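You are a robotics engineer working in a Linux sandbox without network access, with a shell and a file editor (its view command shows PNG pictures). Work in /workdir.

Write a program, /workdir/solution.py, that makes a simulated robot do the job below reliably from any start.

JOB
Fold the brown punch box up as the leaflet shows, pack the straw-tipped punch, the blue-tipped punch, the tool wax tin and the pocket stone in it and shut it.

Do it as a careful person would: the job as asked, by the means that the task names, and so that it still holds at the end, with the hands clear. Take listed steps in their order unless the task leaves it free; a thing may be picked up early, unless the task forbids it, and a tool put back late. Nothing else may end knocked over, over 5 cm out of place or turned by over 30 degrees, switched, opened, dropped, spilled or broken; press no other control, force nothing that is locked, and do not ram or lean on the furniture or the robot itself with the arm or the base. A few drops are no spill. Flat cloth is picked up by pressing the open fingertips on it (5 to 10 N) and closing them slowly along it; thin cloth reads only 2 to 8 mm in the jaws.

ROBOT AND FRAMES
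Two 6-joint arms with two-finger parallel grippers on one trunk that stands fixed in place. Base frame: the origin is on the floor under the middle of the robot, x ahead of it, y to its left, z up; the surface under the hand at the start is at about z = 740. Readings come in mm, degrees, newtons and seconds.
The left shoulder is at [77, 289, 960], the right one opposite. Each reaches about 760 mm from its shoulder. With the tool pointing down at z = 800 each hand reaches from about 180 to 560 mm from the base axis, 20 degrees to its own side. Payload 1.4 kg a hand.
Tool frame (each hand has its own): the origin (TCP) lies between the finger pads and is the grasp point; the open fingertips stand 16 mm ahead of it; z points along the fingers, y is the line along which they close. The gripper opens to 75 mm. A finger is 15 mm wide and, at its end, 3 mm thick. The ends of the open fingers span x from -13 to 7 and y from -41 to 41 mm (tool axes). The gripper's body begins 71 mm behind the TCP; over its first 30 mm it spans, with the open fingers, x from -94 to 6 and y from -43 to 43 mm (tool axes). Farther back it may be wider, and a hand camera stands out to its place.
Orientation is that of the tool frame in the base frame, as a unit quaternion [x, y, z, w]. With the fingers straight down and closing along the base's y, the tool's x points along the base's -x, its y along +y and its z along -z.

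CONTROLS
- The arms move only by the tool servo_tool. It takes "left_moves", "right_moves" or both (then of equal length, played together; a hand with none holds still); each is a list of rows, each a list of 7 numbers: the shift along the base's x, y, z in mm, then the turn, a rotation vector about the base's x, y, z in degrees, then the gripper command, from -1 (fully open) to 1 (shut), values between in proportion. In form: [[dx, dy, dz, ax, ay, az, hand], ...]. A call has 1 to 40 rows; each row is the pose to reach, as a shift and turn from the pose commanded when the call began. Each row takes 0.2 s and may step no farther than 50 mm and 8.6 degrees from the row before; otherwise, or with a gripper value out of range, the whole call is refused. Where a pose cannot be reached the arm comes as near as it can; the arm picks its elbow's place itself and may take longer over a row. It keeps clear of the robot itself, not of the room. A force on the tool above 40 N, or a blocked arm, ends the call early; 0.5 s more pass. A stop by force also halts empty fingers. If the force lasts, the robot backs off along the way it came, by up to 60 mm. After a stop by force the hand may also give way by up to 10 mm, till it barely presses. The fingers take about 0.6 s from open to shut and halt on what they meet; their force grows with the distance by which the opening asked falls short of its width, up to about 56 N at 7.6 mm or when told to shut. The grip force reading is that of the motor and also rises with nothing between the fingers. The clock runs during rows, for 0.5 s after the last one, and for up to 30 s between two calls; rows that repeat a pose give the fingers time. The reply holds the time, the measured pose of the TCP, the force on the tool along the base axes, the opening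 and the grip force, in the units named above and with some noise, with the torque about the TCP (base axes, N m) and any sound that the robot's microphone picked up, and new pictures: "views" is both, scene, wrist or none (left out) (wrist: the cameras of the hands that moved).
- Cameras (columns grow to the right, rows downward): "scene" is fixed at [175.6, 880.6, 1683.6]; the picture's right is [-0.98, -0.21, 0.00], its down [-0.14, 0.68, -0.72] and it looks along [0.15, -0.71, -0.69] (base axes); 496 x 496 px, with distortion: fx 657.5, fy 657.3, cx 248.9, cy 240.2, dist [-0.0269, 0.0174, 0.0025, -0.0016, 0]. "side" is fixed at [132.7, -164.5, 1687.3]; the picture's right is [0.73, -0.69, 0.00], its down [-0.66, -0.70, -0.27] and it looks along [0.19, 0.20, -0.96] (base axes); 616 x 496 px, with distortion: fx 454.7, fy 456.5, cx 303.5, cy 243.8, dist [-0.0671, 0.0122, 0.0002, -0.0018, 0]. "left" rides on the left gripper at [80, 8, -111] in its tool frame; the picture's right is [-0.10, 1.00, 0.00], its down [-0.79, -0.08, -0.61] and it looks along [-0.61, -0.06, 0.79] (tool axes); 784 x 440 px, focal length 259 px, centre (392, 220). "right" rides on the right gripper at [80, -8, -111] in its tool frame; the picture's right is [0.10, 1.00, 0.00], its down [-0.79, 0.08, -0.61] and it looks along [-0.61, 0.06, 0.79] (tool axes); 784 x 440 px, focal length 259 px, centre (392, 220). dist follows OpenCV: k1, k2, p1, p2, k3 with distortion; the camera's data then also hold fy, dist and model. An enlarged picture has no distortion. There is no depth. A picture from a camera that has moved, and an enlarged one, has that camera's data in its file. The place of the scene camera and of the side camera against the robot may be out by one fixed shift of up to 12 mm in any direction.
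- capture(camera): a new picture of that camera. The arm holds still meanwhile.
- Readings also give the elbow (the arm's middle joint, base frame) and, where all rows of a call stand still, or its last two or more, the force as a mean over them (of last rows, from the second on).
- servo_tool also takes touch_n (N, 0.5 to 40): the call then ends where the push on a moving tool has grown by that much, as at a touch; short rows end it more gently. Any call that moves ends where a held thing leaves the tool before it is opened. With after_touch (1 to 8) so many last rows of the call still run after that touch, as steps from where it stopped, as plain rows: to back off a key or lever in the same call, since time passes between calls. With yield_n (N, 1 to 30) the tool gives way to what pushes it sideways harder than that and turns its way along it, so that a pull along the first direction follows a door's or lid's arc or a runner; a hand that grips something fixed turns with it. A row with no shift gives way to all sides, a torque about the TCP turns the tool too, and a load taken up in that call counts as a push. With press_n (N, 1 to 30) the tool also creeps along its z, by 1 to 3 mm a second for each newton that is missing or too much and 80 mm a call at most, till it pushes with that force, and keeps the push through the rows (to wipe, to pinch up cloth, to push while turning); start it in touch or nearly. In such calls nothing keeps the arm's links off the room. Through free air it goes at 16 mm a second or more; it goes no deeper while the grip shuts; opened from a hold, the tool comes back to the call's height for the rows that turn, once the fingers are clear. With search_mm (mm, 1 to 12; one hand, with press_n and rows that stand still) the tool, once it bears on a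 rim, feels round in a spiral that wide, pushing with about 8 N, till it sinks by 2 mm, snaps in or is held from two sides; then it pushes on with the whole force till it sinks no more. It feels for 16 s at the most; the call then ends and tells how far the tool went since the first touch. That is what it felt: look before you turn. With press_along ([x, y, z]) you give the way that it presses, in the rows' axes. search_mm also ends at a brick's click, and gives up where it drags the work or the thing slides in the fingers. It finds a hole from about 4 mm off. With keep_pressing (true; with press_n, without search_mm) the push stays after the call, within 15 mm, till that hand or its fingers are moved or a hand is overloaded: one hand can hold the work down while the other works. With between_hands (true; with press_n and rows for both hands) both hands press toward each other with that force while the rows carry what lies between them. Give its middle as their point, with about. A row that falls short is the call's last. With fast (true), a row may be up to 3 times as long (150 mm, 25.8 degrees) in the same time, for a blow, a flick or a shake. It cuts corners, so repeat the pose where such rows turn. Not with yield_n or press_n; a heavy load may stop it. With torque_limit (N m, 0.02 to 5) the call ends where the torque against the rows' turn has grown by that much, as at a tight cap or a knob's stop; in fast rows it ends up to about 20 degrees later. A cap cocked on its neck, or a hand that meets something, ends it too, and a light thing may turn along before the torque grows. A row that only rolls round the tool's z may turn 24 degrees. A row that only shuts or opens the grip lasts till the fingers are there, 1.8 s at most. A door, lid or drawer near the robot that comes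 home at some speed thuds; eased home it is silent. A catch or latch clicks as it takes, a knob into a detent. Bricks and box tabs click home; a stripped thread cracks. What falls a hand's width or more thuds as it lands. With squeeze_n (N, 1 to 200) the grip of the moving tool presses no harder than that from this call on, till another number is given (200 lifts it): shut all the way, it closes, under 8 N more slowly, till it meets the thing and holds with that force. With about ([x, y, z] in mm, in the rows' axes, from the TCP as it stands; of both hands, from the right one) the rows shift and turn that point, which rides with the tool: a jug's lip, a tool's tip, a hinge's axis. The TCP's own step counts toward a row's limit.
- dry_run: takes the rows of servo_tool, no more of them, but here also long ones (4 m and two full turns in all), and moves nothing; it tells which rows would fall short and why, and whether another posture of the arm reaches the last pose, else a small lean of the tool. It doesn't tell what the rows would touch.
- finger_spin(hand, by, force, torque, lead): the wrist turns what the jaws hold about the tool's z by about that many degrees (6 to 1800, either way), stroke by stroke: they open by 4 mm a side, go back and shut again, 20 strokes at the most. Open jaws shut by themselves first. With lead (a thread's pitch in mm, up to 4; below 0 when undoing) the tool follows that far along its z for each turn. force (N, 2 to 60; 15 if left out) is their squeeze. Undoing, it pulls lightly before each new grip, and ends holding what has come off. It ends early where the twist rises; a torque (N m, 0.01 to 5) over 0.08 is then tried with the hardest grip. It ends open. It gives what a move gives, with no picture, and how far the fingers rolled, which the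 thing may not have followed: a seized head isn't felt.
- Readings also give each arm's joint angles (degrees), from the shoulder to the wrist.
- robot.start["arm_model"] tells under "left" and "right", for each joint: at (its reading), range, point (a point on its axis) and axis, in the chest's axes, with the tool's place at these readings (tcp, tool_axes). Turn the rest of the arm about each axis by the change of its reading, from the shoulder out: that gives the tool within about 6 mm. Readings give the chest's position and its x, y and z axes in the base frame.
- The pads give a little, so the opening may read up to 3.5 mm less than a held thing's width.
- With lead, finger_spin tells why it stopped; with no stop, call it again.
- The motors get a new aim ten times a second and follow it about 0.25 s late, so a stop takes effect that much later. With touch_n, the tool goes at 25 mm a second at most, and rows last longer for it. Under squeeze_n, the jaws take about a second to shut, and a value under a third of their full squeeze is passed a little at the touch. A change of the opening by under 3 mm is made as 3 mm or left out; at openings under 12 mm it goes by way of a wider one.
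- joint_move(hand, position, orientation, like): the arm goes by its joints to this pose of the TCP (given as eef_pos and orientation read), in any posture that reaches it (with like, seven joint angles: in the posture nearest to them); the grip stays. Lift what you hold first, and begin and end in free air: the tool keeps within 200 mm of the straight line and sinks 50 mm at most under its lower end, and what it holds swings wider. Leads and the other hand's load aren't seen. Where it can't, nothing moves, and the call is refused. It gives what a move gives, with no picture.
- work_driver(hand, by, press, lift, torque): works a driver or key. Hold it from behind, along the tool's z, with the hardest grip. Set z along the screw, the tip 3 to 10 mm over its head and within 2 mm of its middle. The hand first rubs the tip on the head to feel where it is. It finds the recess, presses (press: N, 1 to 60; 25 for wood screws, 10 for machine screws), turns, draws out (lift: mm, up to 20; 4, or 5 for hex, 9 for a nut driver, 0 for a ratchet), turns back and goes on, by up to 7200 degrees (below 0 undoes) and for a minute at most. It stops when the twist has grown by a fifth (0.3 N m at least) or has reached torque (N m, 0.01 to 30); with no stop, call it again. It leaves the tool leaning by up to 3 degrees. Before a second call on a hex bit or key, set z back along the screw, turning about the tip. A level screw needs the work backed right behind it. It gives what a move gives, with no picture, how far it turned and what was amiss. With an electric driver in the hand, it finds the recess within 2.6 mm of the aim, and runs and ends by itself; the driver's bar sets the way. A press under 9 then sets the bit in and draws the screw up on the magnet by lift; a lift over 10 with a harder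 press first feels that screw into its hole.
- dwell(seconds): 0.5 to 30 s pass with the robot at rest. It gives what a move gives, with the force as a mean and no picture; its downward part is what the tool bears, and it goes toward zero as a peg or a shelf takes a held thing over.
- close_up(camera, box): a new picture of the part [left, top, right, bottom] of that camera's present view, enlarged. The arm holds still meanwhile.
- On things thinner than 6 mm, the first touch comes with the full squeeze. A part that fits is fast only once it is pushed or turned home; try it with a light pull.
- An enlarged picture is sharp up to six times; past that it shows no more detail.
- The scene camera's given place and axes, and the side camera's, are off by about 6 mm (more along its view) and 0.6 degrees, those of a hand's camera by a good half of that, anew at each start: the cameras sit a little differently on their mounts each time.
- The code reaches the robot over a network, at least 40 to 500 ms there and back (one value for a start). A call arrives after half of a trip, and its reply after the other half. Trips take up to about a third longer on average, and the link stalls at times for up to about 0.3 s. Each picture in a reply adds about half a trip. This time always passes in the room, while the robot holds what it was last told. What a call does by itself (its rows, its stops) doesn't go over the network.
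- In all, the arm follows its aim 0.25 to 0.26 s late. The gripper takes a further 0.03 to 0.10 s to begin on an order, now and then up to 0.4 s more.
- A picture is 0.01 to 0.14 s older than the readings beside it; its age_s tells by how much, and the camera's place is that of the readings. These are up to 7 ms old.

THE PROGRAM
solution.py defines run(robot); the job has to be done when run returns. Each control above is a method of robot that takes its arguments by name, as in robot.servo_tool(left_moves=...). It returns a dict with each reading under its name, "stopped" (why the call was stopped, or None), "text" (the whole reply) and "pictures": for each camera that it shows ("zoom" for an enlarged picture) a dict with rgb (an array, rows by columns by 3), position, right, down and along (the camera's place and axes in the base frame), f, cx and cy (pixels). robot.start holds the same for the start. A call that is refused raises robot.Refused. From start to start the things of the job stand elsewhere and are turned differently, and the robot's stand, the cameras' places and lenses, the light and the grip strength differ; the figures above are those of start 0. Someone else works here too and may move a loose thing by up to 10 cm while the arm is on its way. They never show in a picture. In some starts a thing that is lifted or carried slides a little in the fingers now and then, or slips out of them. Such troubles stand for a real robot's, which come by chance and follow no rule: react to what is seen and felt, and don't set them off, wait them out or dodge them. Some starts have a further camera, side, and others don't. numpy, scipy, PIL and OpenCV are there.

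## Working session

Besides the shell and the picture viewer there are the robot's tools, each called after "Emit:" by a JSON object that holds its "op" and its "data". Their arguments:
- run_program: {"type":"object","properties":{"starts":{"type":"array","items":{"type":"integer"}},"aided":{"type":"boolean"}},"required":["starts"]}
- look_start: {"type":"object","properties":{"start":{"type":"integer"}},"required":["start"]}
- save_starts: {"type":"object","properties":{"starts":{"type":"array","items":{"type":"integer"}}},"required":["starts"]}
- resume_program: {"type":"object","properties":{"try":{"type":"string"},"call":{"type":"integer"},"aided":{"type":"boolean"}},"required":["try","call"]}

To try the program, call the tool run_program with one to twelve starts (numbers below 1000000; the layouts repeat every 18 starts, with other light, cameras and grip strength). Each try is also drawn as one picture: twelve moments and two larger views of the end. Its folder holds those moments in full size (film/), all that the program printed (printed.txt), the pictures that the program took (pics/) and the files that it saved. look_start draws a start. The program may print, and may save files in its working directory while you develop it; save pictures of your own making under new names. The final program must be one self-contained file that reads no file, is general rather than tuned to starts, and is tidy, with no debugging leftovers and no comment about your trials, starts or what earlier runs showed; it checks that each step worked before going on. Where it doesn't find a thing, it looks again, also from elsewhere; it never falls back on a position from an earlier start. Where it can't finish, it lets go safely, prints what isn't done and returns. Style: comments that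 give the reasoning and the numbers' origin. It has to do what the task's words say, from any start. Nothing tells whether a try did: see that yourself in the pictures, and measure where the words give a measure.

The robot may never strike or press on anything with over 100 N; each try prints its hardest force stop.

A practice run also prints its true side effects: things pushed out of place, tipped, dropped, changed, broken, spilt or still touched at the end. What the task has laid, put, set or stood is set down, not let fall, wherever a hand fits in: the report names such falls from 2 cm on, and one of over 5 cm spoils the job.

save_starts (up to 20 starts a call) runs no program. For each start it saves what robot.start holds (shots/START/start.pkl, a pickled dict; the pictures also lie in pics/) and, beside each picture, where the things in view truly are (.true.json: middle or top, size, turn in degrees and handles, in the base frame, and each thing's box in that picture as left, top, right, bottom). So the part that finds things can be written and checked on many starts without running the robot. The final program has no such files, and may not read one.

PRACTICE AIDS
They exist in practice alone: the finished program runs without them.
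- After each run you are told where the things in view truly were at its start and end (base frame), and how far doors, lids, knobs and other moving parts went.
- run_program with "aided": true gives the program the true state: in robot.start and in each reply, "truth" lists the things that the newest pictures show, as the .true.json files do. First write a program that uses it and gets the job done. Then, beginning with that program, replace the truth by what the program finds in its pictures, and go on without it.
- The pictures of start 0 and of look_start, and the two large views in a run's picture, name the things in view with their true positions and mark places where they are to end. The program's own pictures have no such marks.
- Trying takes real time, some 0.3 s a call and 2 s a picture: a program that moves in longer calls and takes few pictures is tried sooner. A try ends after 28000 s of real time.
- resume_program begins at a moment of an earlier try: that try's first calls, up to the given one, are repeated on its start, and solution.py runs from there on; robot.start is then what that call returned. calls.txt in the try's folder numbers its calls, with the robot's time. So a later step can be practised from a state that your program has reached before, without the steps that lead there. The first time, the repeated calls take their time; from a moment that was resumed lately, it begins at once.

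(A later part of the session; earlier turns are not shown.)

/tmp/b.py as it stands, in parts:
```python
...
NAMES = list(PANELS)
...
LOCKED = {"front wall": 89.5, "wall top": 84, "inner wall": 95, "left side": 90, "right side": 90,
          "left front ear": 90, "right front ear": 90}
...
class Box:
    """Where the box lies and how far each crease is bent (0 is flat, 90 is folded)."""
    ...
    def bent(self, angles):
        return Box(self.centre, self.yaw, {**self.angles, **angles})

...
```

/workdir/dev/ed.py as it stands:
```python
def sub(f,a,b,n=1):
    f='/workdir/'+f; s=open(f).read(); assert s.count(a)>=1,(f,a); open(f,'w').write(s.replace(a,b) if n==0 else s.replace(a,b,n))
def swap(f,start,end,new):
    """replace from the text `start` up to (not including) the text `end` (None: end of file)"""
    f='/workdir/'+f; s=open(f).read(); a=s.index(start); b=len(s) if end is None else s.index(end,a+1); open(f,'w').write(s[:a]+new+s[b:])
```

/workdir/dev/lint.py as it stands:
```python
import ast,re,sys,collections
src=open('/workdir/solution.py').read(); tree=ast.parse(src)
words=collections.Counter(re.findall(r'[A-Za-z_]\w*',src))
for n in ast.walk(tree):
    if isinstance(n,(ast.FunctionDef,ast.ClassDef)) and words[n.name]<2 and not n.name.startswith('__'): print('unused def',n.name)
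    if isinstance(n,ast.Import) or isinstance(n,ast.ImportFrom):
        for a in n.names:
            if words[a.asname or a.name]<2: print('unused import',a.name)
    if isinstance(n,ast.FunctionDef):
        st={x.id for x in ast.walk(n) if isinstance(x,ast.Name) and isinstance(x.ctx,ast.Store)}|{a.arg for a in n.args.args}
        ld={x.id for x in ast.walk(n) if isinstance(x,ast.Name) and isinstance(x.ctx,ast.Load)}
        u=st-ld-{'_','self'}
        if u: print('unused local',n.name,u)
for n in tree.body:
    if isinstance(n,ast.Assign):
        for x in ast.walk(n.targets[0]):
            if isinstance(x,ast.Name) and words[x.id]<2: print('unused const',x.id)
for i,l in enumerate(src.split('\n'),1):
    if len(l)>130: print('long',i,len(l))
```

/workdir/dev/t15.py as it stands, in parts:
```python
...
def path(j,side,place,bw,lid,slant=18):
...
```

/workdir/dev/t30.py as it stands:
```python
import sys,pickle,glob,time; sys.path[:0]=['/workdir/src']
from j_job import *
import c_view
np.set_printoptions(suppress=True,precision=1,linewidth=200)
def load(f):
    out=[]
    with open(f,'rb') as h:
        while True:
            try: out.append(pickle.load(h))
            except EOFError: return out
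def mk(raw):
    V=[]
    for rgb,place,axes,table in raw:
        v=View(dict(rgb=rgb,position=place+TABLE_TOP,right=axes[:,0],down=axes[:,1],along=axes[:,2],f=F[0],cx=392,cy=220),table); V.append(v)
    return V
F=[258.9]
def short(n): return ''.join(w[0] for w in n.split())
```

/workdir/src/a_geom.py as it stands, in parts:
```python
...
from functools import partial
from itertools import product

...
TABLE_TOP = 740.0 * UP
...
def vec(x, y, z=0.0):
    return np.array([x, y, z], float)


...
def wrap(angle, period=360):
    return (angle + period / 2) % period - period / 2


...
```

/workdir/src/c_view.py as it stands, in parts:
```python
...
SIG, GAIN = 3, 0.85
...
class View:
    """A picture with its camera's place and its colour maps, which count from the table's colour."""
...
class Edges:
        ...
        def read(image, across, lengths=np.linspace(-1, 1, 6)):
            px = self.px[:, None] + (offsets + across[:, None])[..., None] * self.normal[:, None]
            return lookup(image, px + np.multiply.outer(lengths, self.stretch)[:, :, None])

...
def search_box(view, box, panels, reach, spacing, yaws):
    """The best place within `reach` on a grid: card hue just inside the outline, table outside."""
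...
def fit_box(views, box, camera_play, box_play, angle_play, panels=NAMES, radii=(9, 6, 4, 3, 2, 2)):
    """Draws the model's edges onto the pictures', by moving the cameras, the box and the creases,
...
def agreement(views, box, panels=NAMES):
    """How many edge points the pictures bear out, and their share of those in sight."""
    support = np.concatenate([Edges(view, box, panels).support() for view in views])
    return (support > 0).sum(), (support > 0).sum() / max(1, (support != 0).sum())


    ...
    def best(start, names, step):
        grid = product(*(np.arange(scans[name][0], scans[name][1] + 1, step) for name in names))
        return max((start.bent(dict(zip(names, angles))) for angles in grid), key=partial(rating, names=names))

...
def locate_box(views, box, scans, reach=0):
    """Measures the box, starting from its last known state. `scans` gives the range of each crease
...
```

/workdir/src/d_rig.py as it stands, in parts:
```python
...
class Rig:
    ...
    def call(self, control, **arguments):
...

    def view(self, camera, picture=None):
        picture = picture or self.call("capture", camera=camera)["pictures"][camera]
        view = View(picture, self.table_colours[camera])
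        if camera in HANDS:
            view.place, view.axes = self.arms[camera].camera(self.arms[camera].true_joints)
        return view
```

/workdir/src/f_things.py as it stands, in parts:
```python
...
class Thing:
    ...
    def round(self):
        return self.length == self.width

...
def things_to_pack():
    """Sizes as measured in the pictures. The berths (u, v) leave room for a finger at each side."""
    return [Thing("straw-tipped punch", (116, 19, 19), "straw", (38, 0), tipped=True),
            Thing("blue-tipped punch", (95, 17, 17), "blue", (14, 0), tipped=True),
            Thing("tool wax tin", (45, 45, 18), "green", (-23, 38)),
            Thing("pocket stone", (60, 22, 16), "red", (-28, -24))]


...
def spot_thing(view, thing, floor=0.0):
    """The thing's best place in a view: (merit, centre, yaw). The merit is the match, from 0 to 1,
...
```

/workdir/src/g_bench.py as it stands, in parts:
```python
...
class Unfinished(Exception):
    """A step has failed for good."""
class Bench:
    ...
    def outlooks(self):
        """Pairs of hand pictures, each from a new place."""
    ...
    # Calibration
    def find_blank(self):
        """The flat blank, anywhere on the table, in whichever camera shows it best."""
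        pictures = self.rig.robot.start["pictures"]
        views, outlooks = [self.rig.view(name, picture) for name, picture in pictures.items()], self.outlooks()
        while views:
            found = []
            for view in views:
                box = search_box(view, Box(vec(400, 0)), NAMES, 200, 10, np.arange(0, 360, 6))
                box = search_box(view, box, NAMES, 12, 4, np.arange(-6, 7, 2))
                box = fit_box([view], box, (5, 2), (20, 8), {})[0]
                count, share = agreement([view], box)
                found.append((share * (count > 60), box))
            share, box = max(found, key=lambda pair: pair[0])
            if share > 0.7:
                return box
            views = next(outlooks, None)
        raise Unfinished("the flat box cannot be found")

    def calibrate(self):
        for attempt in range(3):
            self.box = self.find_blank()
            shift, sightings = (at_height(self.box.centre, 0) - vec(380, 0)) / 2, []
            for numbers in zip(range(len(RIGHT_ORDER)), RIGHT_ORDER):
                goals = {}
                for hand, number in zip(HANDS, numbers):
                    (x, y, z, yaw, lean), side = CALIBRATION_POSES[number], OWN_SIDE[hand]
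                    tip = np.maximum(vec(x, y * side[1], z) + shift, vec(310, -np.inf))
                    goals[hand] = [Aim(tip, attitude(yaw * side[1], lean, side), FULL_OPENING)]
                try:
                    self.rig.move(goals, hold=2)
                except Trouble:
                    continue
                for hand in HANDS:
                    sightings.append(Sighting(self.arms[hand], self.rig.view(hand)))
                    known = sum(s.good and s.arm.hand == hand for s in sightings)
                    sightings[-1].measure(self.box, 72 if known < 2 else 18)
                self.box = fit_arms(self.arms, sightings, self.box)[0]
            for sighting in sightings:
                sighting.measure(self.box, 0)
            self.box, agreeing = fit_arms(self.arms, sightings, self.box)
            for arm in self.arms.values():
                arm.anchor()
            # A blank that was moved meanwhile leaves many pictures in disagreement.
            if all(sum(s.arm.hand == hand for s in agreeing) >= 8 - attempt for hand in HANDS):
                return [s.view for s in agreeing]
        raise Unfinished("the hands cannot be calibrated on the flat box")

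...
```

```bash
cd /workdir; python3 - <<'E'
import sys; sys.path[:0]=['dev']
from ed import *
swap('src/g_bench.py','    def find_blank(self):','    def calibrate(self):','''    def find_blank(self):
        """The flat blank, anywhere on the table, in whichever camera shows it best. Turned end for
        end it still bears out three quarters of its edges, so both ways round are compared."""
        first, found = [self.rig.view(name) for name in self.rig.table_colours], []
        for least_share, views in zip((0.85, 0.8, 0.75, 0.7, 0.65), chain([first], self.outlooks())):
            for view in views:
                rough = search_box(view, Box(vec(400, 0)), NAMES, 200, 10, np.arange(0, 360, 6))
                for yaw in (rough.yaw, rough.yaw + 180):
                    box = search_box(view, Box(rough.centre, yaw), NAMES, 12, 4, np.arange(-6, 7, 2))
                    box = fit_box([view], box, (5, 2), (20, 8), {})[0]
                    count, share = agreement([view], box)
                    found.append((share * (count > 60), box))
            share, box = max(found, key=lambda pair: pair[0])
            if share > least_share:
                return box
        raise Unfinished("the flat box cannot be found")

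''')
sub('src/a_geom.py','from itertools import product','from itertools import chain, product')
sub('src/d_rig.py','''    def view(self, camera, picture=None):
        picture = picture or self.call("capture", camera=camera)["pictures"][camera]
        view = View(picture, self.table_colours[camera])
''','''    def view(self, camera):
        view = View(self.call("capture", camera=camera)["pictures"][camera], self.table_colours[camera])
''')
E
grep -n 'chain\|Chain' src/*.py | head -3
cat > dev/t42.py <<'E'
from t30 import *
c_view.GAIN=float(sys.argv[1]); out=[]; k=0
for f in sorted(glob.glob('/workdir/runs/094*/views.pkl')):
    for n,raw,before,unsure,truth,who in load(f):
        k+=1
        if k%2 or len(unsure)>3: continue
        a=truth.angles
        if a['front wall']>85 and a['wall top']+a['inner wall']>172: before=before.bent(LOCKED); unsure={k:v for k,v in unsure.items() if k not in LOCKED}
        if len(unsure)>1 and k%4: continue
        V=mk(raw); b=locate_box(V,before,unsure); out.append((f[-17:-10],n,who,len(V),*agreement(V,b),wrap(b.place-truth.place),{q:b.angles[q]-a[q] for q in NAMES[1:]}))
sights=[]
for f in sorted(glob.glob('/workdir/runs/094*/sights.pkl')):
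    for n,raw,name,floor,t in load(f)[::2]:
        if t is None or len(raw)>1 or raw[0][0].shape[1]!=784: continue
        th=[x for x in things_to_pack() if x.name==name][0]; th.centre=np.array(t['centre'])-TABLE_TOP; th.yaw=t['yaw']
        m,c,y=spot_thing(mk(raw)[0],th,floor); sights.append((f[-18:-11],n,name,floor,m,None if c is None else c-th.centre))
pickle.dump((out,sights),open(f'/tmp/reg{sys.argv[1]}.pkl','wb'))
E
cd dev; export OMP_NUM_THREADS=1 OPENBLAS_NUM_THREADS=1; time (python3 t42.py 0 & python3 t42.py 0.85; wait); cat > t43.py <<'E'
import pickle,numpy as np,sys
np.set_printoptions(precision=2,suppress=True,linewidth=200)
(A,SA),(B,SB)=(pickle.load(open(f'/tmp/reg{g}.pkl','rb')) for g in sys.argv[1:3])
print(len(A),len(SA))
for O in (A,B):
    for nv in (1,2):
        R=[o for o in O if o[3]==nv]; off={r:np.median([o[6] for o in O if o[0]==r],0) for r in {o[0] for o in O}}
        print(nv,'share',np.percentile([o[5] for o in R],[0,5,25,50]),'count',np.percentile([o[4] for o in R],[0,5,50]),'place rms',np.sqrt(np.mean([(o[6]-off[o[0]])**2 for o in R],0)),'ang rms',np.sqrt(np.mean([np.square(list(o[7].values())) for o in R])).round(2))
for a,b in zip(A,B):
    d={k:(round(a[7][k]),round(b[7][k])) for k in a[7] if abs(a[7][k]-b[7][k])>4}
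    if d or abs(a[6]-b[6]).max()>2 or abs(a[5]-b[5])>.07: print(a[:4],round(a[5],2),round(b[5],2),a[6]-b[6],d)
for O in (SA,SB): print('merit',np.percentile([o[4] for o in O],[0,5,25,50]))
for a,b in zip(SA,SB):
    if abs(a[4]-b[4])>.08 or (a[5] is not None and b[5] is not None and abs(a[5]-b[5]).max()>1.5): print(a[:4],round(a[4],2),round(b[4],2),a[5],b[5])
E
python3 t43.py 0 0.85
```

```text
src/a_geom.py:4:from itertools import chain, product
src/d_rig.py:28:class Chain:
src/d_rig.py:36:        return Chain(self.zero, (self.points - shoulder) @ R.T + shoulder + shift, self.axes @ R.T,
268 116
1 share [0.53 0.72 0.83 0.9 ] count [105. 133. 209.] place rms [1.51 1.44 0.34] ang rms 1.44
2 share [0.67 0.75 0.81 0.86] count [498.  549.4 628. ] place rms [0.75 0.7  0.39] ang rms 3.29
1 share [0.63 0.82 0.88 0.92] count [110. 133. 225.] place rms [1.51 1.46 0.34] ang rms 1.46
2 share [0.79 0.83 0.86 0.9 ] count [568.  584.4 653. ] place rms [0.7  0.85 0.4 ] ang rms 3.31
('start45', 398, 'pinch/glance', 1) 0.81 0.96 [-0.06 -0.37 -0.02] {}
('start45', 456, 'pinch/glance', 1) 0.65 0.88 [-0.41  1.19 -0.01] {}
('start45', 490, 'pinch/glance', 1) 0.66 0.93 [-0.51  1.02 -0.37] {}
('start46', 117, 'pin/glance', 1) 0.75 0.84 [-0.01  0.01 -0.01] {}
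('start46', 159, 'pin/glance', 1) 0.78 0.96 [ 0.47 -0.32  0.12] {}
('start46', 205, 'pinch/glance', 1) 0.83 0.94 [-0.14 -0.19  0.03] {}
('start46', 218, 'pin/glance', 1) 0.8 0.87 [-0.3  -0.28 -0.08] {}
('start46', 244, 'pin/glance', 1) 0.86 0.94 [0.01 0.02 0.  ] {}
('start46', 324, 'persist/look', 2) 0.8 0.91 [-0.07 -0.56  0.02] {}
('start46', 351, 'pinch/glance', 1) 0.67 0.97 [ 0.11  0.52 -0.1 ] {}
('start46', 374, 'persist/look', 2) 0.67 0.82 [ 0.06 -0.49  0.  ] {'lid': (1, 6)}
('start46', 387, 'pinch/glance', 1) 0.73 0.83 [-0.01  0.03 -0.01] {}
('start46', 410, 'pinch/glance', 1) 0.53 0.86 [-0.12  0.6  -0.15] {}
('start46', 428, 'pinch/glance', 1) 0.74 0.88 [ 0.07 -0.58 -0.04] {}
('start46', 447, 'pinch/glance', 1) 0.7 0.94 [-0.08  0.13 -0.04] {}
('start46', 587, 'pinch/glance', 1) 0.76 0.93 [-0.21 -0.14 -0.03] {}
('start46', 621, 'persist/look', 2) 0.86 0.89 [-1.78 -0.07  0.13] {'flap': (-1, -16)}
('start48', 352, 'pinch/glance', 1) 0.79 0.92 [ 0.04  0.72 -0.11] {}
('start48', 409, 'pinch/glance', 1) 0.72 0.87 [-0.56  1.21 -0.16] {}
('start48', 447, 'pinch/glance', 1) 0.76 0.89 [-0.3   1.   -0.08] {}
('start50', 224, 'push_ear/glance', 1) 0.93 0.94 [0.19 0.21 0.03] {'right back ear': (5, 9)}
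('start50', 323, 'persist/look', 2) 0.81 0.89 [-0.03 -0.52  0.05] {}
('start50', 351, 'pinch/glance', 1) 0.75 0.94 [0.03 0.32 0.1 ] {}
('start50', 408, 'pinch/glance', 1) 0.75 0.93 [-0.34  0.57 -0.06] {}
('start50', 426, 'pinch/glance', 1) 0.75 0.83 [ 0.03 -0.26 -0.02] {}
('start50', 445, 'pinch/glance', 1) 0.77 0.86 [-0.02 -0.07 -0.04] {}
('start51', 321, 'pinch/glance', 1) 0.84 0.96 [-0.    0.01  0.02] {}
('start51', 375, 'pinch/glance', 1) 0.77 0.86 [ 0.03 -0.05  0.03] {}
('start51', 408, 'pinch/glance', 1) 0.8 0.9 [ 0.03 -0.08 -0.03] {}
('start52', 350, 'pinch/glance', 1) 0.83 0.96 [ 0.03 -0.01 -0.02] {}
('start52', 373, 'persist/look', 2) 0.76 0.84 [-0.04 -0.33 -0.04] {}
('start52', 409, 'pinch/glance', 1) 0.66 0.89 [-0.59  1.13 -0.15] {}
('start52', 445, 'pinch/glance', 1) 0.68 0.93 [-0.36  1.24 -0.15] {}
('start53', 394, 'pinch/glance', 1) 0.82 0.95 [ 0.16  0.9  -0.05] {}
('start53', 416, 'persist/look', 2) 0.76 0.84 [ 0.05 -0.11 -0.01] {}
('start53', 447, 'pinch/glance', 1) 0.82 0.93 [-0.32  0.85 -0.18] {}
('start53', 464, 'pinch/glance', 1) 0.74 0.9 [ 0.06 -0.2  -0.01] {}
('start53', 481, 'pinch/glance', 1) 0.81 0.94 [-0.3   1.2  -0.11] {}
('start53', 582, 'carry/glance', 1) 0.82 0.92 [ 0.29 -0.53 -0.11] {}
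('start55', 292, 'push_ear/glance', 1) 0.91 0.94 [0.27 0.29 0.07] {'right back ear': (-1, 4)}
('start55', 414, 'pinch/glance', 1) 0.74 0.94 [-0.03 -0.16  0.01] {}
('start55', 470, 'pinch/glance', 1) 0.59 0.88 [-0.54  0.9  -0.17] {}
('start55', 505, 'pinch/glance', 1) 0.66 0.91 [-0.09  0.36 -0.04] {}
merit [0.36 0.46 0.63 0.69]
merit [0.36 0.49 0.65 0.68]
('start49', 488, 'straw-tipped punch', 0.0) 0.45 0.59 [-5.66  3.54  0.5 ] [-4.56  4.28  0.5 ]
real	2m17.805s
user	4m27.984s
sys	0m2.112s
```

```bash
cd /workdir && grep -n "SIG\|GAIN" -r src/ && sed -n 1,140p src/c_view.py
```

```text
src/c_view.py:19:        return cv2.GaussianBlur(small, (0, 0), SIG) + 0.02 * cv2.GaussianBlur(small, (0, 0), 16)
src/c_view.py:24:    drift = GAIN * cv2.resize(smooth(drift * wood) / (smooth(wood) + 1e-3), red.shape[::-1])
src/c_view.py:28:SIG, GAIN = 3, 0.85
from b_box import *
# ----------------------------------------------------------------------------------------------
# Seeing. Colours are log ratios, which do not depend on brightness. In every camera the card is
# about 0.055 redder (log R/G) than the table, and grey things are about 0.3 less warm (log R/B).
# ----------------------------------------------------------------------------------------------
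CARD_HUE = 0.055


def log_colours(rgb, blur):
    logs = np.log(cv2.GaussianBlur(rgb.astype(np.float32), (0, 0), blur) + 4)
    return logs[..., 0] - logs[..., 1], logs[..., 0] - logs[..., 2], logs.mean(2)


def evenly_lit(red, warm):
    """Lamp and daylight mix unevenly, and light that is warmer by 1 is also redder by 0.44. Card
    and table agree in warm - 1.15 red, so what that has near a pixel is the light's doing."""
    def smooth(image):
        small = cv2.resize(image, None, fx=0.25, fy=0.25, interpolation=cv2.INTER_AREA)
        return cv2.GaussianBlur(small, (0, 0), SIG) + 0.02 * cv2.GaussianBlur(small, (0, 0), 16)

    drift = (warm - 1.15 * red) / (1 - 1.15 * 0.44)
    wood = (drift > -0.15) & (drift < 0.4) & (abs(red - 0.44 * warm - 0.015) < 0.045)
    wood = cv2.erode(wood.astype(np.float32), disc(3))
    drift = GAIN * cv2.resize(smooth(drift * wood) / (smooth(wood) + 1e-3), red.shape[::-1])
    return red - 0.44 * drift, warm - drift


SIG, GAIN = 3, 0.85
def disc(radius):
    return cv2.getStructuringElement(cv2.MORPH_ELLIPSE, (2 * radius + 1,) * 2)


def lookup(image, px, outside=0.0):
    """The image's values at pixel positions of any shape (..., 2)."""
    flat = (px.reshape(-1, 2) - 0.5).astype(np.float32)
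    padded = np.resize(flat, (len(flat) // 1000 + 1, 1000, 2))
    values = cv2.remap(image, padded, None, cv2.INTER_LINEAR, borderValue=outside)
    return values.ravel()[:len(flat)].reshape(px.shape[:-1])


class View:
    """A picture with its camera's place and its colour maps, which count from the table's colour."""

    def __init__(self, picture, table=None):
        self.rgb = picture["rgb"]
        self.place = picture["position"] - TABLE_TOP
        self.axes = np.array([picture[k] for k in ("right", "down", "along")]).T
        self.focal = np.array([picture["f"], picture.get("fy", picture["f"])])
        self.middle = np.array([picture["cx"], picture["cy"]])
        self.distortion = picture.get("dist")
        colours = log_colours(self.rgb, 1.3)
        self.table = self.table_colour(colours) if table is None else table
        red, warm = colours[0] - self.table[0], colours[1] - self.table[1]
        self.red, self.warm = evenly_lit(red, warm)
        self.light = log_colours(self.rgb, 0.6)[2]
        self.shade = colours[2] - np.percentile(colours[2], 85)
        # Card in deep shadow turns redder, so what is dark without being red is not card.
        foreign = (np.minimum(warm, self.warm) < -0.17) | (red > 0.38) | ((self.shade < -1) & (red < CARD_HUE))
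        foreign = cv2.morphologyEx(foreign.astype(np.uint8), cv2.MORPH_OPEN, disc(2))
        self.clear = 1 - cv2.dilate(foreign, disc(2)).astype(np.float32)

    def table_colour(self, colours):
        """Most of the work area is table or card, both bright and warm; the table is the less red."""
        area = np.array([(x, y, 0.0) for x in range(270, 600, 6) for y in range(-360, 300, 6)])
        red, warm, light = (lookup(c, self.project(area), np.nan) for c in colours)
        bright = light > np.nanpercentile(light, 80) - 0.5
        wood = bright & (warm > np.percentile(warm[bright], 70) - 0.17)
        return np.percentile(red[wood], 30), np.percentile(warm[wood], 30)

    def project(self, points):
        local = (points - self.place) @ self.axes
        depth = np.maximum(local[..., 2], 1.0)
        x, y = local[..., 0] / depth, local[..., 1] / depth
        if self.distortion is not None:
            k1, k2, p1, p2, _ = self.distortion
            r2 = np.minimum(x * x + y * y, 1.0)
            gain = 1 + k1 * r2 + k2 * r2 * r2
            x, y = (x * gain + 2 * p1 * x * y + p2 * (r2 + 2 * x * x),
                    y * gain + 2 * p2 * x * y + p1 * (r2 + 2 * y * y))
        return np.stack([x, y], -1) * self.focal + self.middle

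    def nudge(self, change, pivot):
        """Moves the camera: three shifts, then three turns about `pivot`."""
        R = turn(change[3:])
        self.place = pivot + R @ (self.place - pivot) + change[:3]
        self.axes = R @ self.axes


def card_hits(frames, eye, points):
    """For each panel and point: how far beyond the point the line of sight meets the panel
    (below 0 where the panel hides the point), and NaN where it misses it."""
    R, t = frames
    start = np.einsum("kji,kj->ki", R, eye - t)[:, None]
    ray = (points - eye) @ R
    reach = -start[..., 2] / np.where(abs(ray[..., 2]) < 1e-6, 1e-6, ray[..., 2])
    on_card = panel_under(start[..., :2] + reach[..., None] * ray[..., :2]) == np.arange(len(R))[:, None]
    return np.where(on_card & (reach > 0), (reach - 1) * np.linalg.norm(points - eye, axis=1), np.nan)


class Edges:
    """The edges of a box as a view should show them. Two things mark an edge: the step of hue
    where card ends against the table, and the dark band of flutes where a cut faces the camera."""

    def __init__(self, view, box, panels):
        self.view = view
        frames = box.frames()
        chosen = np.isin(EDGE_PANEL, [NAMES.index(name) for name in panels])
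        panel = EDGE_PANEL[chosen]
        R = frames[0][panel]
        place = np.einsum("nij,nj->ni", R, EDGE_PLACE[chosen]) + frames[1][panel]
        out = np.einsum("nij,nj->ni", R, EDGE_OUT[chosen])
        along = np.cross(R[:, :, 2], out)
        to_eye = unit(view.place - place)
        across = unit(np.cross(along, to_eye))
        across *= np.where((across * out).sum(1) < 0, -1, 1)[:, None]
        px = view.project(place)
        sideways = view.project(place + across) - px
        tangent = view.project(place + along) - px
        stretch = unit(tangent) * np.maximum(3, 3.2 * np.linalg.norm(tangent, axis=1, keepdims=True))
        normal = unit(tangent)[:, ::-1] * [-1, 1]
        scale = (sideways * normal).sum(1)
        normal, scale = normal * np.sign(scale)[:, None], abs(scale)
        width = np.where(EDGE_CUT[chosen], abs((R[:, :, 2] * across).sum(1)), 1) * CARD * scale
        hits = card_hits(frames, view.place, place)
        hits[panel, np.arange(len(panel))] = np.nan
        seen = ~(hits < -3).any(0) & (abs((along * to_eye).sum(1)) < 0.95)
        seen &= ((px > 3) & (px < np.array(view.light.shape[::-1]) - 3)).all(1)
        beyond = place + across * ((width / 2 + 3.5) / np.maximum(scale, 1e-3))[:, None]
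        rim = np.isnan(card_hits(frames, view.place, beyond)).all(0)
        rim &= abs((out * across).sum(1)) > 0.15
        band = EDGE_CUT[chosen] & ((out * to_eye).sum(1) > 0) & (width > 1.0)
        keep = seen & (rim | band)
        self.panel, self.place, self.across = panel[keep], place[keep], across[keep]
        self.px, self.stretch, self.normal = px[keep], stretch[keep], normal[keep]
        self.width, self.rim, self.band = width[keep], rim[keep], band[keep]

    def evidence(self, offsets):
        """For each edge point and each offset across the edge (px): the strength of the edge
        there (1 is a clear one), and whether the picture is free of other things there."""
        def read(image, across, lengths=np.linspace(-1, 1, 6)):
```

```bash
cd /workdir && wc -l src/*.py && ls runs | tail -5 && cat dev/build.py
```

```text
    84 src/a_geom.py
   158 src/b_box.py
   280 src/c_view.py
   327 src/d_rig.py
    69 src/e_cal.py
   102 src/f_things.py
   238 src/g_bench.py
   275 src/h_carry.py
   352 src/i_fold.py
   111 src/j_job.py
  1996 total
103_start61
103_start62
103_start63
103_start64
103_start65
import glob,re,sys
parts=[]
for f in sorted(glob.glob('/workdir/src/[a-j]_*.py')):
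    s=re.sub(r'^from [a-j]_\w+ import \*\n','',open(f).read(),flags=re.M)
    parts.append(s.strip('\n'))
out=sys.argv[1] if len(sys.argv)>1 else '/workdir/solution.py'
open(out,'w').write('\n\n\n'.join(parts)+'\n'); print(out,sum(p.count('\n')+3 for p in parts),'lines')
```

```bash
cd /workdir && python3 - <<'EOF'
p='src/c_view.py'
s=open(p).read()
s=s.replace('''    and table agree in warm - 1.15 red, so what that has near a pixel is the light's doing."""
    def smooth(image):
        small = cv2.resize(image, None, fx=0.25, fy=0.25, interpolation=cv2.INTER_AREA)
        return cv2.GaussianBlur(small, (0, 0), SIG) + 0.02 * cv2.GaussianBlur(small, (0, 0), 16)
''','''    and table agree in warm - 1.15 red, so what that has near a pixel is the light's doing, all
    but the 15 % or so that come from the wood's own grain."""
    def smooth(image):
        """Mostly over 12 px; a faint wide blur fills in where no wood is near."""
        small = cv2.resize(image, None, fx=0.25, fy=0.25, interpolation=cv2.INTER_AREA)
        return cv2.GaussianBlur(small, (0, 0), 3) + 0.02 * cv2.GaussianBlur(small, (0, 0), 16)
''')
s=s.replace("drift = GAIN * cv2.resize","drift = 0.85 * cv2.resize")
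s=s.replace("SIG, GAIN = 3, 0.85\n","")
open(p,'w').write(s)
EOF
python3 dev/build.py && python3 dev/lint.py; sed -n 1,420p solution.py
```

```text
/workdir/solution.py 1992 lines
unused def run
unused local lock_front {'attempt'}
unused local raise_back {'attempt'}
unused local shut_lid {'attempt'}
unused local shift {'attempt'}
import re
from contextlib import suppress
from functools import partial
from itertools import chain, product

import cv2
import numpy as np
from scipy.linalg import block_diag
from scipy.spatial.transform import Rotation

# ----------------------------------------------------------------------------------------------
# Geometry. Lengths are in mm, angles in degrees, forces in N. Positions are in the base frame,
# except that heights count from the table top.
# ----------------------------------------------------------------------------------------------
X, Y, UP = np.eye(3)
ZERO = np.zeros(3)
TABLE_TOP = 740.0 * UP
HANDS = ("left", "right")
OTHER = {"left": "right", "right": "left"}
OWN_SIDE = {"left": Y, "right": -Y}


class Trouble(Exception):
    """A step did not go as planned; the caller frees the hands, looks and tries again."""


def vec(x, y, z=0.0):
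    return np.array([x, y, z], float)


def unit(v):
    return v / np.maximum(np.linalg.norm(v, axis=-1, keepdims=True), 1e-9)


def wrap(angle, period=360):
    return (angle + period / 2) % period - period / 2


def heading(v):
    return np.degrees(np.arctan2(v[1], v[0]))


def arc(start, angle, toward=UP):
    """The direction that lies `angle` from `start` on the way to the perpendicular `toward`."""
    return start * np.cos(np.radians(angle)) + toward * np.sin(np.radians(angle))


def bearing(angle):
    return arc(X, angle, Y)


def at_height(p, z):
    return vec(p[0], p[1], z)


def crossing(v):
    """The matrix that takes the cross product of v with what it is applied to."""
    return np.array([[0, -v[2], v[1]], [v[2], 0, -v[0]], [-v[1], v[0], 0]])


def turn(v):
    """Rotation matrix of a rotation vector given in degrees."""
    angle = np.sqrt(v @ v)
    if angle < 1e-9:
        return np.eye(3)
    k = crossing(v) / angle
    return np.eye(3) + np.sin(np.radians(angle)) * k + (1 - np.cos(np.radians(angle))) * k @ k


def turn_of(R):
    return Rotation.from_matrix(R).as_rotvec(degrees=True)


def attitude(yaw=0.0, lean=0.0, toward=Y):
    """Tool axes with the fingers down, turned by `yaw`, and the wrist leaning `toward` a level
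    direction. At yaw 0 the jaws close along y and the camera is on the robot's side."""
    return turn(np.cross(UP, toward) * lean) @ turn(UP * yaw) @ np.diag([-1.0, 1.0, -1.0])


def facing(out, lean=0.0):
    """The attitude whose jaws close along `out`, with the wrist leaning that way."""
    return attitude(wrap(heading(out) - 90, 180), lean, out)


# ----------------------------------------------------------------------------------------------
# The box. Flat coordinates (u, v) start in the middle of the base, u toward the lid and v to the
# left; w is the distance from the card's middle plane toward the inside. The outlines were
# measured in enlarged pictures of the flat blank.
# ----------------------------------------------------------------------------------------------
CARD = 3.0
WALL = 48.0


def mirrored(points):
    return [(u, -v) for u, v in points]


def both_halves(points):
    return points + mirrored(points[::-1])


def blank_panels():
    """name: (parent, a point of the crease, direction from the crease into the panel, outline).
    Each outline begins and ends on the panel's own crease."""
    panels = {
        "base": (None, (0, 0), (1, 0), both_halves([(-64, 76.5), (64.3, 76.5)])),
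        "front wall": ("base", (-64, 0), (-1, 0), both_halves([(-64, 76.4), (-69, 77.6), (-109.1, 77.6)])),
        "wall top": ("front wall", (-109.1, 0), (-1, 0), both_halves([(-109.1, 73.5), (-115.8, 73.5)])),
        "inner wall": ("wall top", (-115.8, 0), (-1, 0), both_halves(
            [(-115.8, 73.5), (-157, 70.4), (-157, 59.4), (-160, 57.7), (-160, 26.4), (-157, 24.7)])),
        "back wall": ("base", (64.3, 0), (1, 0), both_halves([(64.3, 76.3), (109.4, 76.3)])),
        "lid": ("back wall", (109.4, 0), (1, 0), both_halves([(109.4, 72.3), (227.9, 72.3)])),
        "flap": ("lid", (227.9, 0), (1, 0), both_halves([(227.9, 67), (264, 55.5)])),
    }
    side = [(-60.5, 76.5), (-60.5, 120.9), (61, 120.9), (61, 76.5)]
    front_ear = [(-60.5, 79.4), (-117.8, 79.4), (-117.8, 109), (-98, 119.2), (-60.5, 119.2)]
    back_ear = [(61, 79.4), (113.6, 79.4), (113.6, 109.3), (94.5, 119.2), (61, 119.2)]
    wing = [(116, 72.3), (117.5, 79), (122.5, 86.5), (131, 94), (143, 101.5), (156.5, 108.4),
            (207, 108.4), (220.5, 72.3)]
    for name, sign, flip in (("left", 1, list), ("right", -1, mirrored)):
        panels[name + " side"] = ("base", (0, sign * 76.5), (0, sign), flip(side))
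        panels[name + " front ear"] = (name + " side", (-60.5, sign * 99), (-1, 0), flip(front_ear))
        panels[name + " back ear"] = (name + " side", (61, sign * 99), (1, 0), flip(back_ear))
        panels[name + " wing"] = ("lid", (170, sign * 71.8), (0, sign), flip(wing))
    return panels


PANELS = blank_panels()
NAMES = list(PANELS)
SLOTS = [[(-58.7, a), (-54, a), (-54, b), (-58.7, b)] for a, b in ((23.5, 60.2), (-60.2, -23.5))]
# The creases that are fixed once the tabs sit in their slots.
LOCKED = {"front wall": 89.5, "wall top": 84, "inner wall": 95, "left side": 90, "right side": 90,
          "left front ear": 90, "right front ear": 90}


def lineage(name):
    return [] if name is None else [name] + lineage(PANELS[name][0])


# CARRIES[i, j]: panel i moves when the crease of panel j is bent.
CARRIES = np.array([[other in lineage(name) for other in NAMES] for name in NAMES])
RASTER_ORIGIN = np.array([170.0, 130.0])


def panel_raster():
    """The panel's number at each point of the flat blank (2 px a mm), and -1 off the card."""
    raster = np.full((520, 880), -1, np.int16)
    for k, name in enumerate(NAMES):
        corners = (np.array(PANELS[name][3]) + RASTER_ORIGIN) * 2
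        cv2.fillPoly(raster, [np.round(corners).astype(np.int32)], k)
    return raster


RASTER = panel_raster()


def panel_under(uv):
    px = np.clip(np.round((uv + RASTER_ORIGIN) * 2), 0, [879, 519]).astype(int)
    return RASTER[px[..., 1], px[..., 0]]


def edge_points(spacing=3.5):
    """Points along every panel's edges: panel, place, outward direction, and whether the edge is
    a cut, which shows the dark flutes, or a crease."""
    rows = []
    outlines = [(k, PANELS[name][3], 1) for k, name in enumerate(NAMES)] + [(0, slot, -1) for slot in SLOTS]
    for k, outline, sign in outlines:
        corners = np.array(outline, float)
        sign *= np.sign(cv2.contourArea(corners.astype(np.float32), oriented=True))
        for a, b in zip(corners, np.roll(corners, -1, 0)):
            length = np.linalg.norm(b - a)
            if length < 7:
                continue
            along = (b - a) / length
            out = sign * np.array([along[1], -along[0]])
            for s in np.linspace(3, length - 3, max(1, int(length / spacing) - 1)):
                p = a + along * s
                rows.append((k, *p, 0, *out, 0, panel_under(p + out) in (-1, k)))
    rows = np.array(rows, float)
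    return rows[:, 0].astype(int), rows[:, 1:4], rows[:, 4:7], rows[:, 7] > 0


EDGE_PANEL, EDGE_PLACE, EDGE_OUT, EDGE_CUT = edge_points()


class Box:
    """Where the box lies and how far each crease is bent (0 is flat, 90 is folded)."""

    def __init__(self, centre=ZERO, yaw=0.0, angles=None):
        self.centre = at_height(centre, CARD / 2)
        self.yaw = yaw
        self.angles = dict(angles or dict.fromkeys(NAMES, 0.0))

    def bent(self, angles):
        return Box(self.centre, self.yaw, {**self.angles, **angles})

    def frame(self, name):
        parent, crease, into, _ = PANELS[name]
        if parent is None:
            return turn(UP * self.yaw), self.centre
        R, t = self.frame(parent)
        bend = turn(vec(into[1], -into[0]) * self.angles[name])
        return R @ bend, t + R @ (vec(*crease) - bend @ vec(*crease))

    def frames(self):
        R, t = zip(*map(self.frame, NAMES))
        return np.array(R), np.array(t)

    def point(self, name, u, v, w=0.0):
        R, t = self.frame(name)
        return R @ vec(u, v, w) + t

    def spot(self, u, v, z=0.0):
        """The point at height z over (u, v) of the base's plane."""
        return at_height(self.point("base", u, v), z)

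    def outlines(self):
        return [np.array([vec(*corner) for corner in PANELS[name][3]]) @ R.T + t for name, R, t in zip(NAMES, *self.frames())]

    def placed(self, x, y, yaw):
        return Box(vec(x, y), yaw, self.angles)

    def inward(self, name):
        """The direction in which a push folds this panel further."""
        return self.frame(name)[0][:, 2]

    def crease(self, name):
        """The middle of a panel's crease, and the way the panel would point if it were flat."""
        parent, crease, into, _ = PANELS[name]
        R, t = self.frame(parent)
        return R @ vec(*crease) + t, R @ vec(*into)

    @property
    def place(self):
        return np.r_[self.centre[:2], self.yaw]

    @property
    def rear(self):
        return bearing(self.yaw)


# ----------------------------------------------------------------------------------------------
# Seeing. Colours are log ratios, which do not depend on brightness. In every camera the card is
# about 0.055 redder (log R/G) than the table, and grey things are about 0.3 less warm (log R/B).
# ----------------------------------------------------------------------------------------------
CARD_HUE = 0.055


def log_colours(rgb, blur):
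    logs = np.log(cv2.GaussianBlur(rgb.astype(np.float32), (0, 0), blur) + 4)
    return logs[..., 0] - logs[..., 1], logs[..., 0] - logs[..., 2], logs.mean(2)


def evenly_lit(red, warm):
    """Lamp and daylight mix unevenly, and light that is warmer by 1 is also redder by 0.44. Card
    and table agree in warm - 1.15 red, so what that has near a pixel is the light's doing, all
    but the 15 % or so that come from the wood's own grain."""
    def smooth(image):
        """Mostly over 12 px; a faint wide blur fills in where no wood is near."""
        small = cv2.resize(image, None, fx=0.25, fy=0.25, interpolation=cv2.INTER_AREA)
        return cv2.GaussianBlur(small, (0, 0), 3) + 0.02 * cv2.GaussianBlur(small, (0, 0), 16)

    drift = (warm - 1.15 * red) / (1 - 1.15 * 0.44)
    wood = (drift > -0.15) & (drift < 0.4) & (abs(red - 0.44 * warm - 0.015) < 0.045)
    wood = cv2.erode(wood.astype(np.float32), disc(3))
    drift = 0.85 * cv2.resize(smooth(drift * wood) / (smooth(wood) + 1e-3), red.shape[::-1])
    return red - 0.44 * drift, warm - drift


def disc(radius):
    return cv2.getStructuringElement(cv2.MORPH_ELLIPSE, (2 * radius + 1,) * 2)


def lookup(image, px, outside=0.0):
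    """The image's values at pixel positions of any shape (..., 2)."""
    flat = (px.reshape(-1, 2) - 0.5).astype(np.float32)
    padded = np.resize(flat, (len(flat) // 1000 + 1, 1000, 2))
    values = cv2.remap(image, padded, None, cv2.INTER_LINEAR, borderValue=outside)
    return values.ravel()[:len(flat)].reshape(px.shape[:-1])


class View:
    """A picture with its camera's place and its colour maps, which count from the table's colour."""

    def __init__(self, picture, table=None):
        self.rgb = picture["rgb"]
        self.place = picture["position"] - TABLE_TOP
        self.axes = np.array([picture[k] for k in ("right", "down", "along")]).T
        self.focal = np.array([picture["f"], picture.get("fy", picture["f"])])
        self.middle = np.array([picture["cx"], picture["cy"]])
        self.distortion = picture.get("dist")
        colours = log_colours(self.rgb, 1.3)
        self.table = self.table_colour(colours) if table is None else table
        red, warm = colours[0] - self.table[0], colours[1] - self.table[1]
        self.red, self.warm = evenly_lit(red, warm)
        self.light = log_colours(self.rgb, 0.6)[2]
        self.shade = colours[2] - np.percentile(colours[2], 85)
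        # Card in deep shadow turns redder, so what is dark without being red is not card.
        foreign = (np.minimum(warm, self.warm) < -0.17) | (red > 0.38) | ((self.shade < -1) & (red < CARD_HUE))
        foreign = cv2.morphologyEx(foreign.astype(np.uint8), cv2.MORPH_OPEN, disc(2))
        self.clear = 1 - cv2.dilate(foreign, disc(2)).astype(np.float32)

    def table_colour(self, colours):
        """Most of the work area is table or card, both bright and warm; the table is the less red."""
        area = np.array([(x, y, 0.0) for x in range(270, 600, 6) for y in range(-360, 300, 6)])
        red, warm, light = (lookup(c, self.project(area), np.nan) for c in colours)
        bright = light > np.nanpercentile(light, 80) - 0.5
        wood = bright & (warm > np.percentile(warm[bright], 70) - 0.17)
        return np.percentile(red[wood], 30), np.percentile(warm[wood], 30)

    def project(self, points):
        local = (points - self.place) @ self.axes
        depth = np.maximum(local[..., 2], 1.0)
        x, y = local[..., 0] / depth, local[..., 1] / depth
        if self.distortion is not None:
            k1, k2, p1, p2, _ = self.distortion
            r2 = np.minimum(x * x + y * y, 1.0)
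            gain = 1 + k1 * r2 + k2 * r2 * r2
            x, y = (x * gain + 2 * p1 * x * y + p2 * (r2 + 2 * x * x),
                    y * gain + 2 * p2 * x * y + p1 * (r2 + 2 * y * y))
        return np.stack([x, y], -1) * self.focal + self.middle

    def nudge(self, change, pivot):
        """Moves the camera: three shifts, then three turns about `pivot`."""
        R = turn(change[3:])
        self.place = pivot + R @ (self.place - pivot) + change[:3]
        self.axes = R @ self.axes


def card_hits(frames, eye, points):
    """For each panel and point: how far beyond the point the line of sight meets the panel
    (below 0 where the panel hides the point), and NaN where it misses it."""
    R, t = frames
    start = np.einsum("kji,kj->ki", R, eye - t)[:, None]
    ray = (points - eye) @ R
    reach = -start[..., 2] / np.where(abs(ray[..., 2]) < 1e-6, 1e-6, ray[..., 2])
    on_card = panel_under(start[..., :2] + reach[..., None] * ray[..., :2]) == np.arange(len(R))[:, None]
    return np.where(on_card & (reach > 0), (reach - 1) * np.linalg.norm(points - eye, axis=1), np.nan)


class Edges:
    """The edges of a box as a view should show them. Two things mark an edge: the step of hue
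    where card ends against the table, and the dark band of flutes where a cut faces the camera."""

    def __init__(self, view, box, panels):
        self.view = view
        frames = box.frames()
        chosen = np.isin(EDGE_PANEL, [NAMES.index(name) for name in panels])
        panel = EDGE_PANEL[chosen]
        R = frames[0][panel]
        place = np.einsum("nij,nj->ni", R, EDGE_PLACE[chosen]) + frames[1][panel]
        out = np.einsum("nij,nj->ni", R, EDGE_OUT[chosen])
        along = np.cross(R[:, :, 2], out)
        to_eye = unit(view.place - place)
        across = unit(np.cross(along, to_eye))
        across *= np.where((across * out).sum(1) < 0, -1, 1)[:, None]
        px = view.project(place)
        sideways = view.project(place + across) - px
        tangent = view.project(place + along) - px
        stretch = unit(tangent) * np.maximum(3, 3.2 * np.linalg.norm(tangent, axis=1, keepdims=True))
        normal = unit(tangent)[:, ::-1] * [-1, 1]
        scale = (sideways * normal).sum(1)
        normal, scale = normal * np.sign(scale)[:, None], abs(scale)
        width = np.where(EDGE_CUT[chosen], abs((R[:, :, 2] * across).sum(1)), 1) * CARD * scale
        hits = card_hits(frames, view.place, place)
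        hits[panel, np.arange(len(panel))] = np.nan
        seen = ~(hits < -3).any(0) & (abs((along * to_eye).sum(1)) < 0.95)
        seen &= ((px > 3) & (px < np.array(view.light.shape[::-1]) - 3)).all(1)
        beyond = place + across * ((width / 2 + 3.5) / np.maximum(scale, 1e-3))[:, None]
        rim = np.isnan(card_hits(frames, view.place, beyond)).all(0)
        rim &= abs((out * across).sum(1)) > 0.15
        band = EDGE_CUT[chosen] & ((out * to_eye).sum(1) > 0) & (width > 1.0)
        keep = seen & (rim | band)
        self.panel, self.place, self.across = panel[keep], place[keep], across[keep]
        self.px, self.stretch, self.normal = px[keep], stretch[keep], normal[keep]
        self.width, self.rim, self.band = width[keep], rim[keep], band[keep]

    def evidence(self, offsets):
        """For each edge point and each offset across the edge (px): the strength of the edge
        there (1 is a clear one), and whether the picture is free of other things there."""
        def read(image, across, lengths=np.linspace(-1, 1, 6)):
            px = self.px[:, None] + (offsets + across[:, None])[..., None] * self.normal[:, None]
            return lookup(image, px + np.multiply.outer(lengths, self.stretch)[:, :, None])

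        view, half = self.view, self.width / 2
        free = np.minimum(read(view.clear, half + 2.5, [0.0]), read(view.clear, -half - 2.5, [0.0]))[0] > 0.5
        within, beyond = read(view.red, half - 2).mean(0) / CARD_HUE, read(view.red, half + 2).mean(0) / CARD_HUE
        hue = (within - beyond) / 0.8 * np.clip(2.6 - 1.8 * beyond, 0, 1)
        inside = (read(view.light, half * 0.4) + read(view.light, -half * 0.4)) / 2
        sides = np.array([read(view.light, half + 1.2), read(view.light, -half - 1.2)])
        level = sides.mean(1)
        dark = (level.min(0) + 0.3 * np.minimum(np.ptp(level, axis=0), 0.25) - inside.mean(0)) / 0.2
        fluted = (inside.std(0) - sides.std(1).mean(0)) / 0.1
        band = np.maximum(dark, 0.15 * dark) + fluted + 0.3 * np.clip(hue, -1, 1) * self.rim[:, None]
        return np.where(self.band[:, None], band, hue) * free, free

    def support(self):
        """For each edge point: 1 where the picture bears it out, -1 where not, 0 where hidden."""
        strength, free = self.evidence(np.arange(-1.5, 1.6, 0.75))
        return np.clip(2.5 * strength.max(1) - 1.4, -1, 1) * free[:, 2]


def search_box(view, box, panels, reach, spacing, yaws):
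    """The best place within `reach` on a grid: card hue just inside the outline, table outside."""
    edges = Edges(view, box, panels)
    if not any(box.angles.values()):
        rim = EDGE_CUT & (panel_under((EDGE_PLACE + 8 * EDGE_OUT)[:, :2]) < 0)
        place, across = EDGE_PLACE[rim], EDGE_OUT[rim]
    else:
        R = turn(UP * box.yaw)
        place, across = (edges.place[edges.rim] - box.centre) @ R, edges.across[edges.rim] @ R
    every = max(1, len(place) // 110)
    pairs = place[::every] + np.array([-1, 1])[:, None, None] * across[::every] * max(3, spacing * 0.8)
    hue = np.where(view.clear > 0.5, np.clip(view.red / CARD_HUE, 0, 1), np.nan).astype(np.float32)
    steps = np.arange(-reach, reach + 0.1, spacing)
    centres = box.centre + np.array([(x, y, 0) for x in steps for y in steps])
    best = (-np.inf, box)
    for yaw in box.yaw + np.asarray(yaws):
        px = view.project(centres[:, None, None] + pairs @ turn(UP * yaw).T)
        values = lookup(hue, px, np.nan)
```

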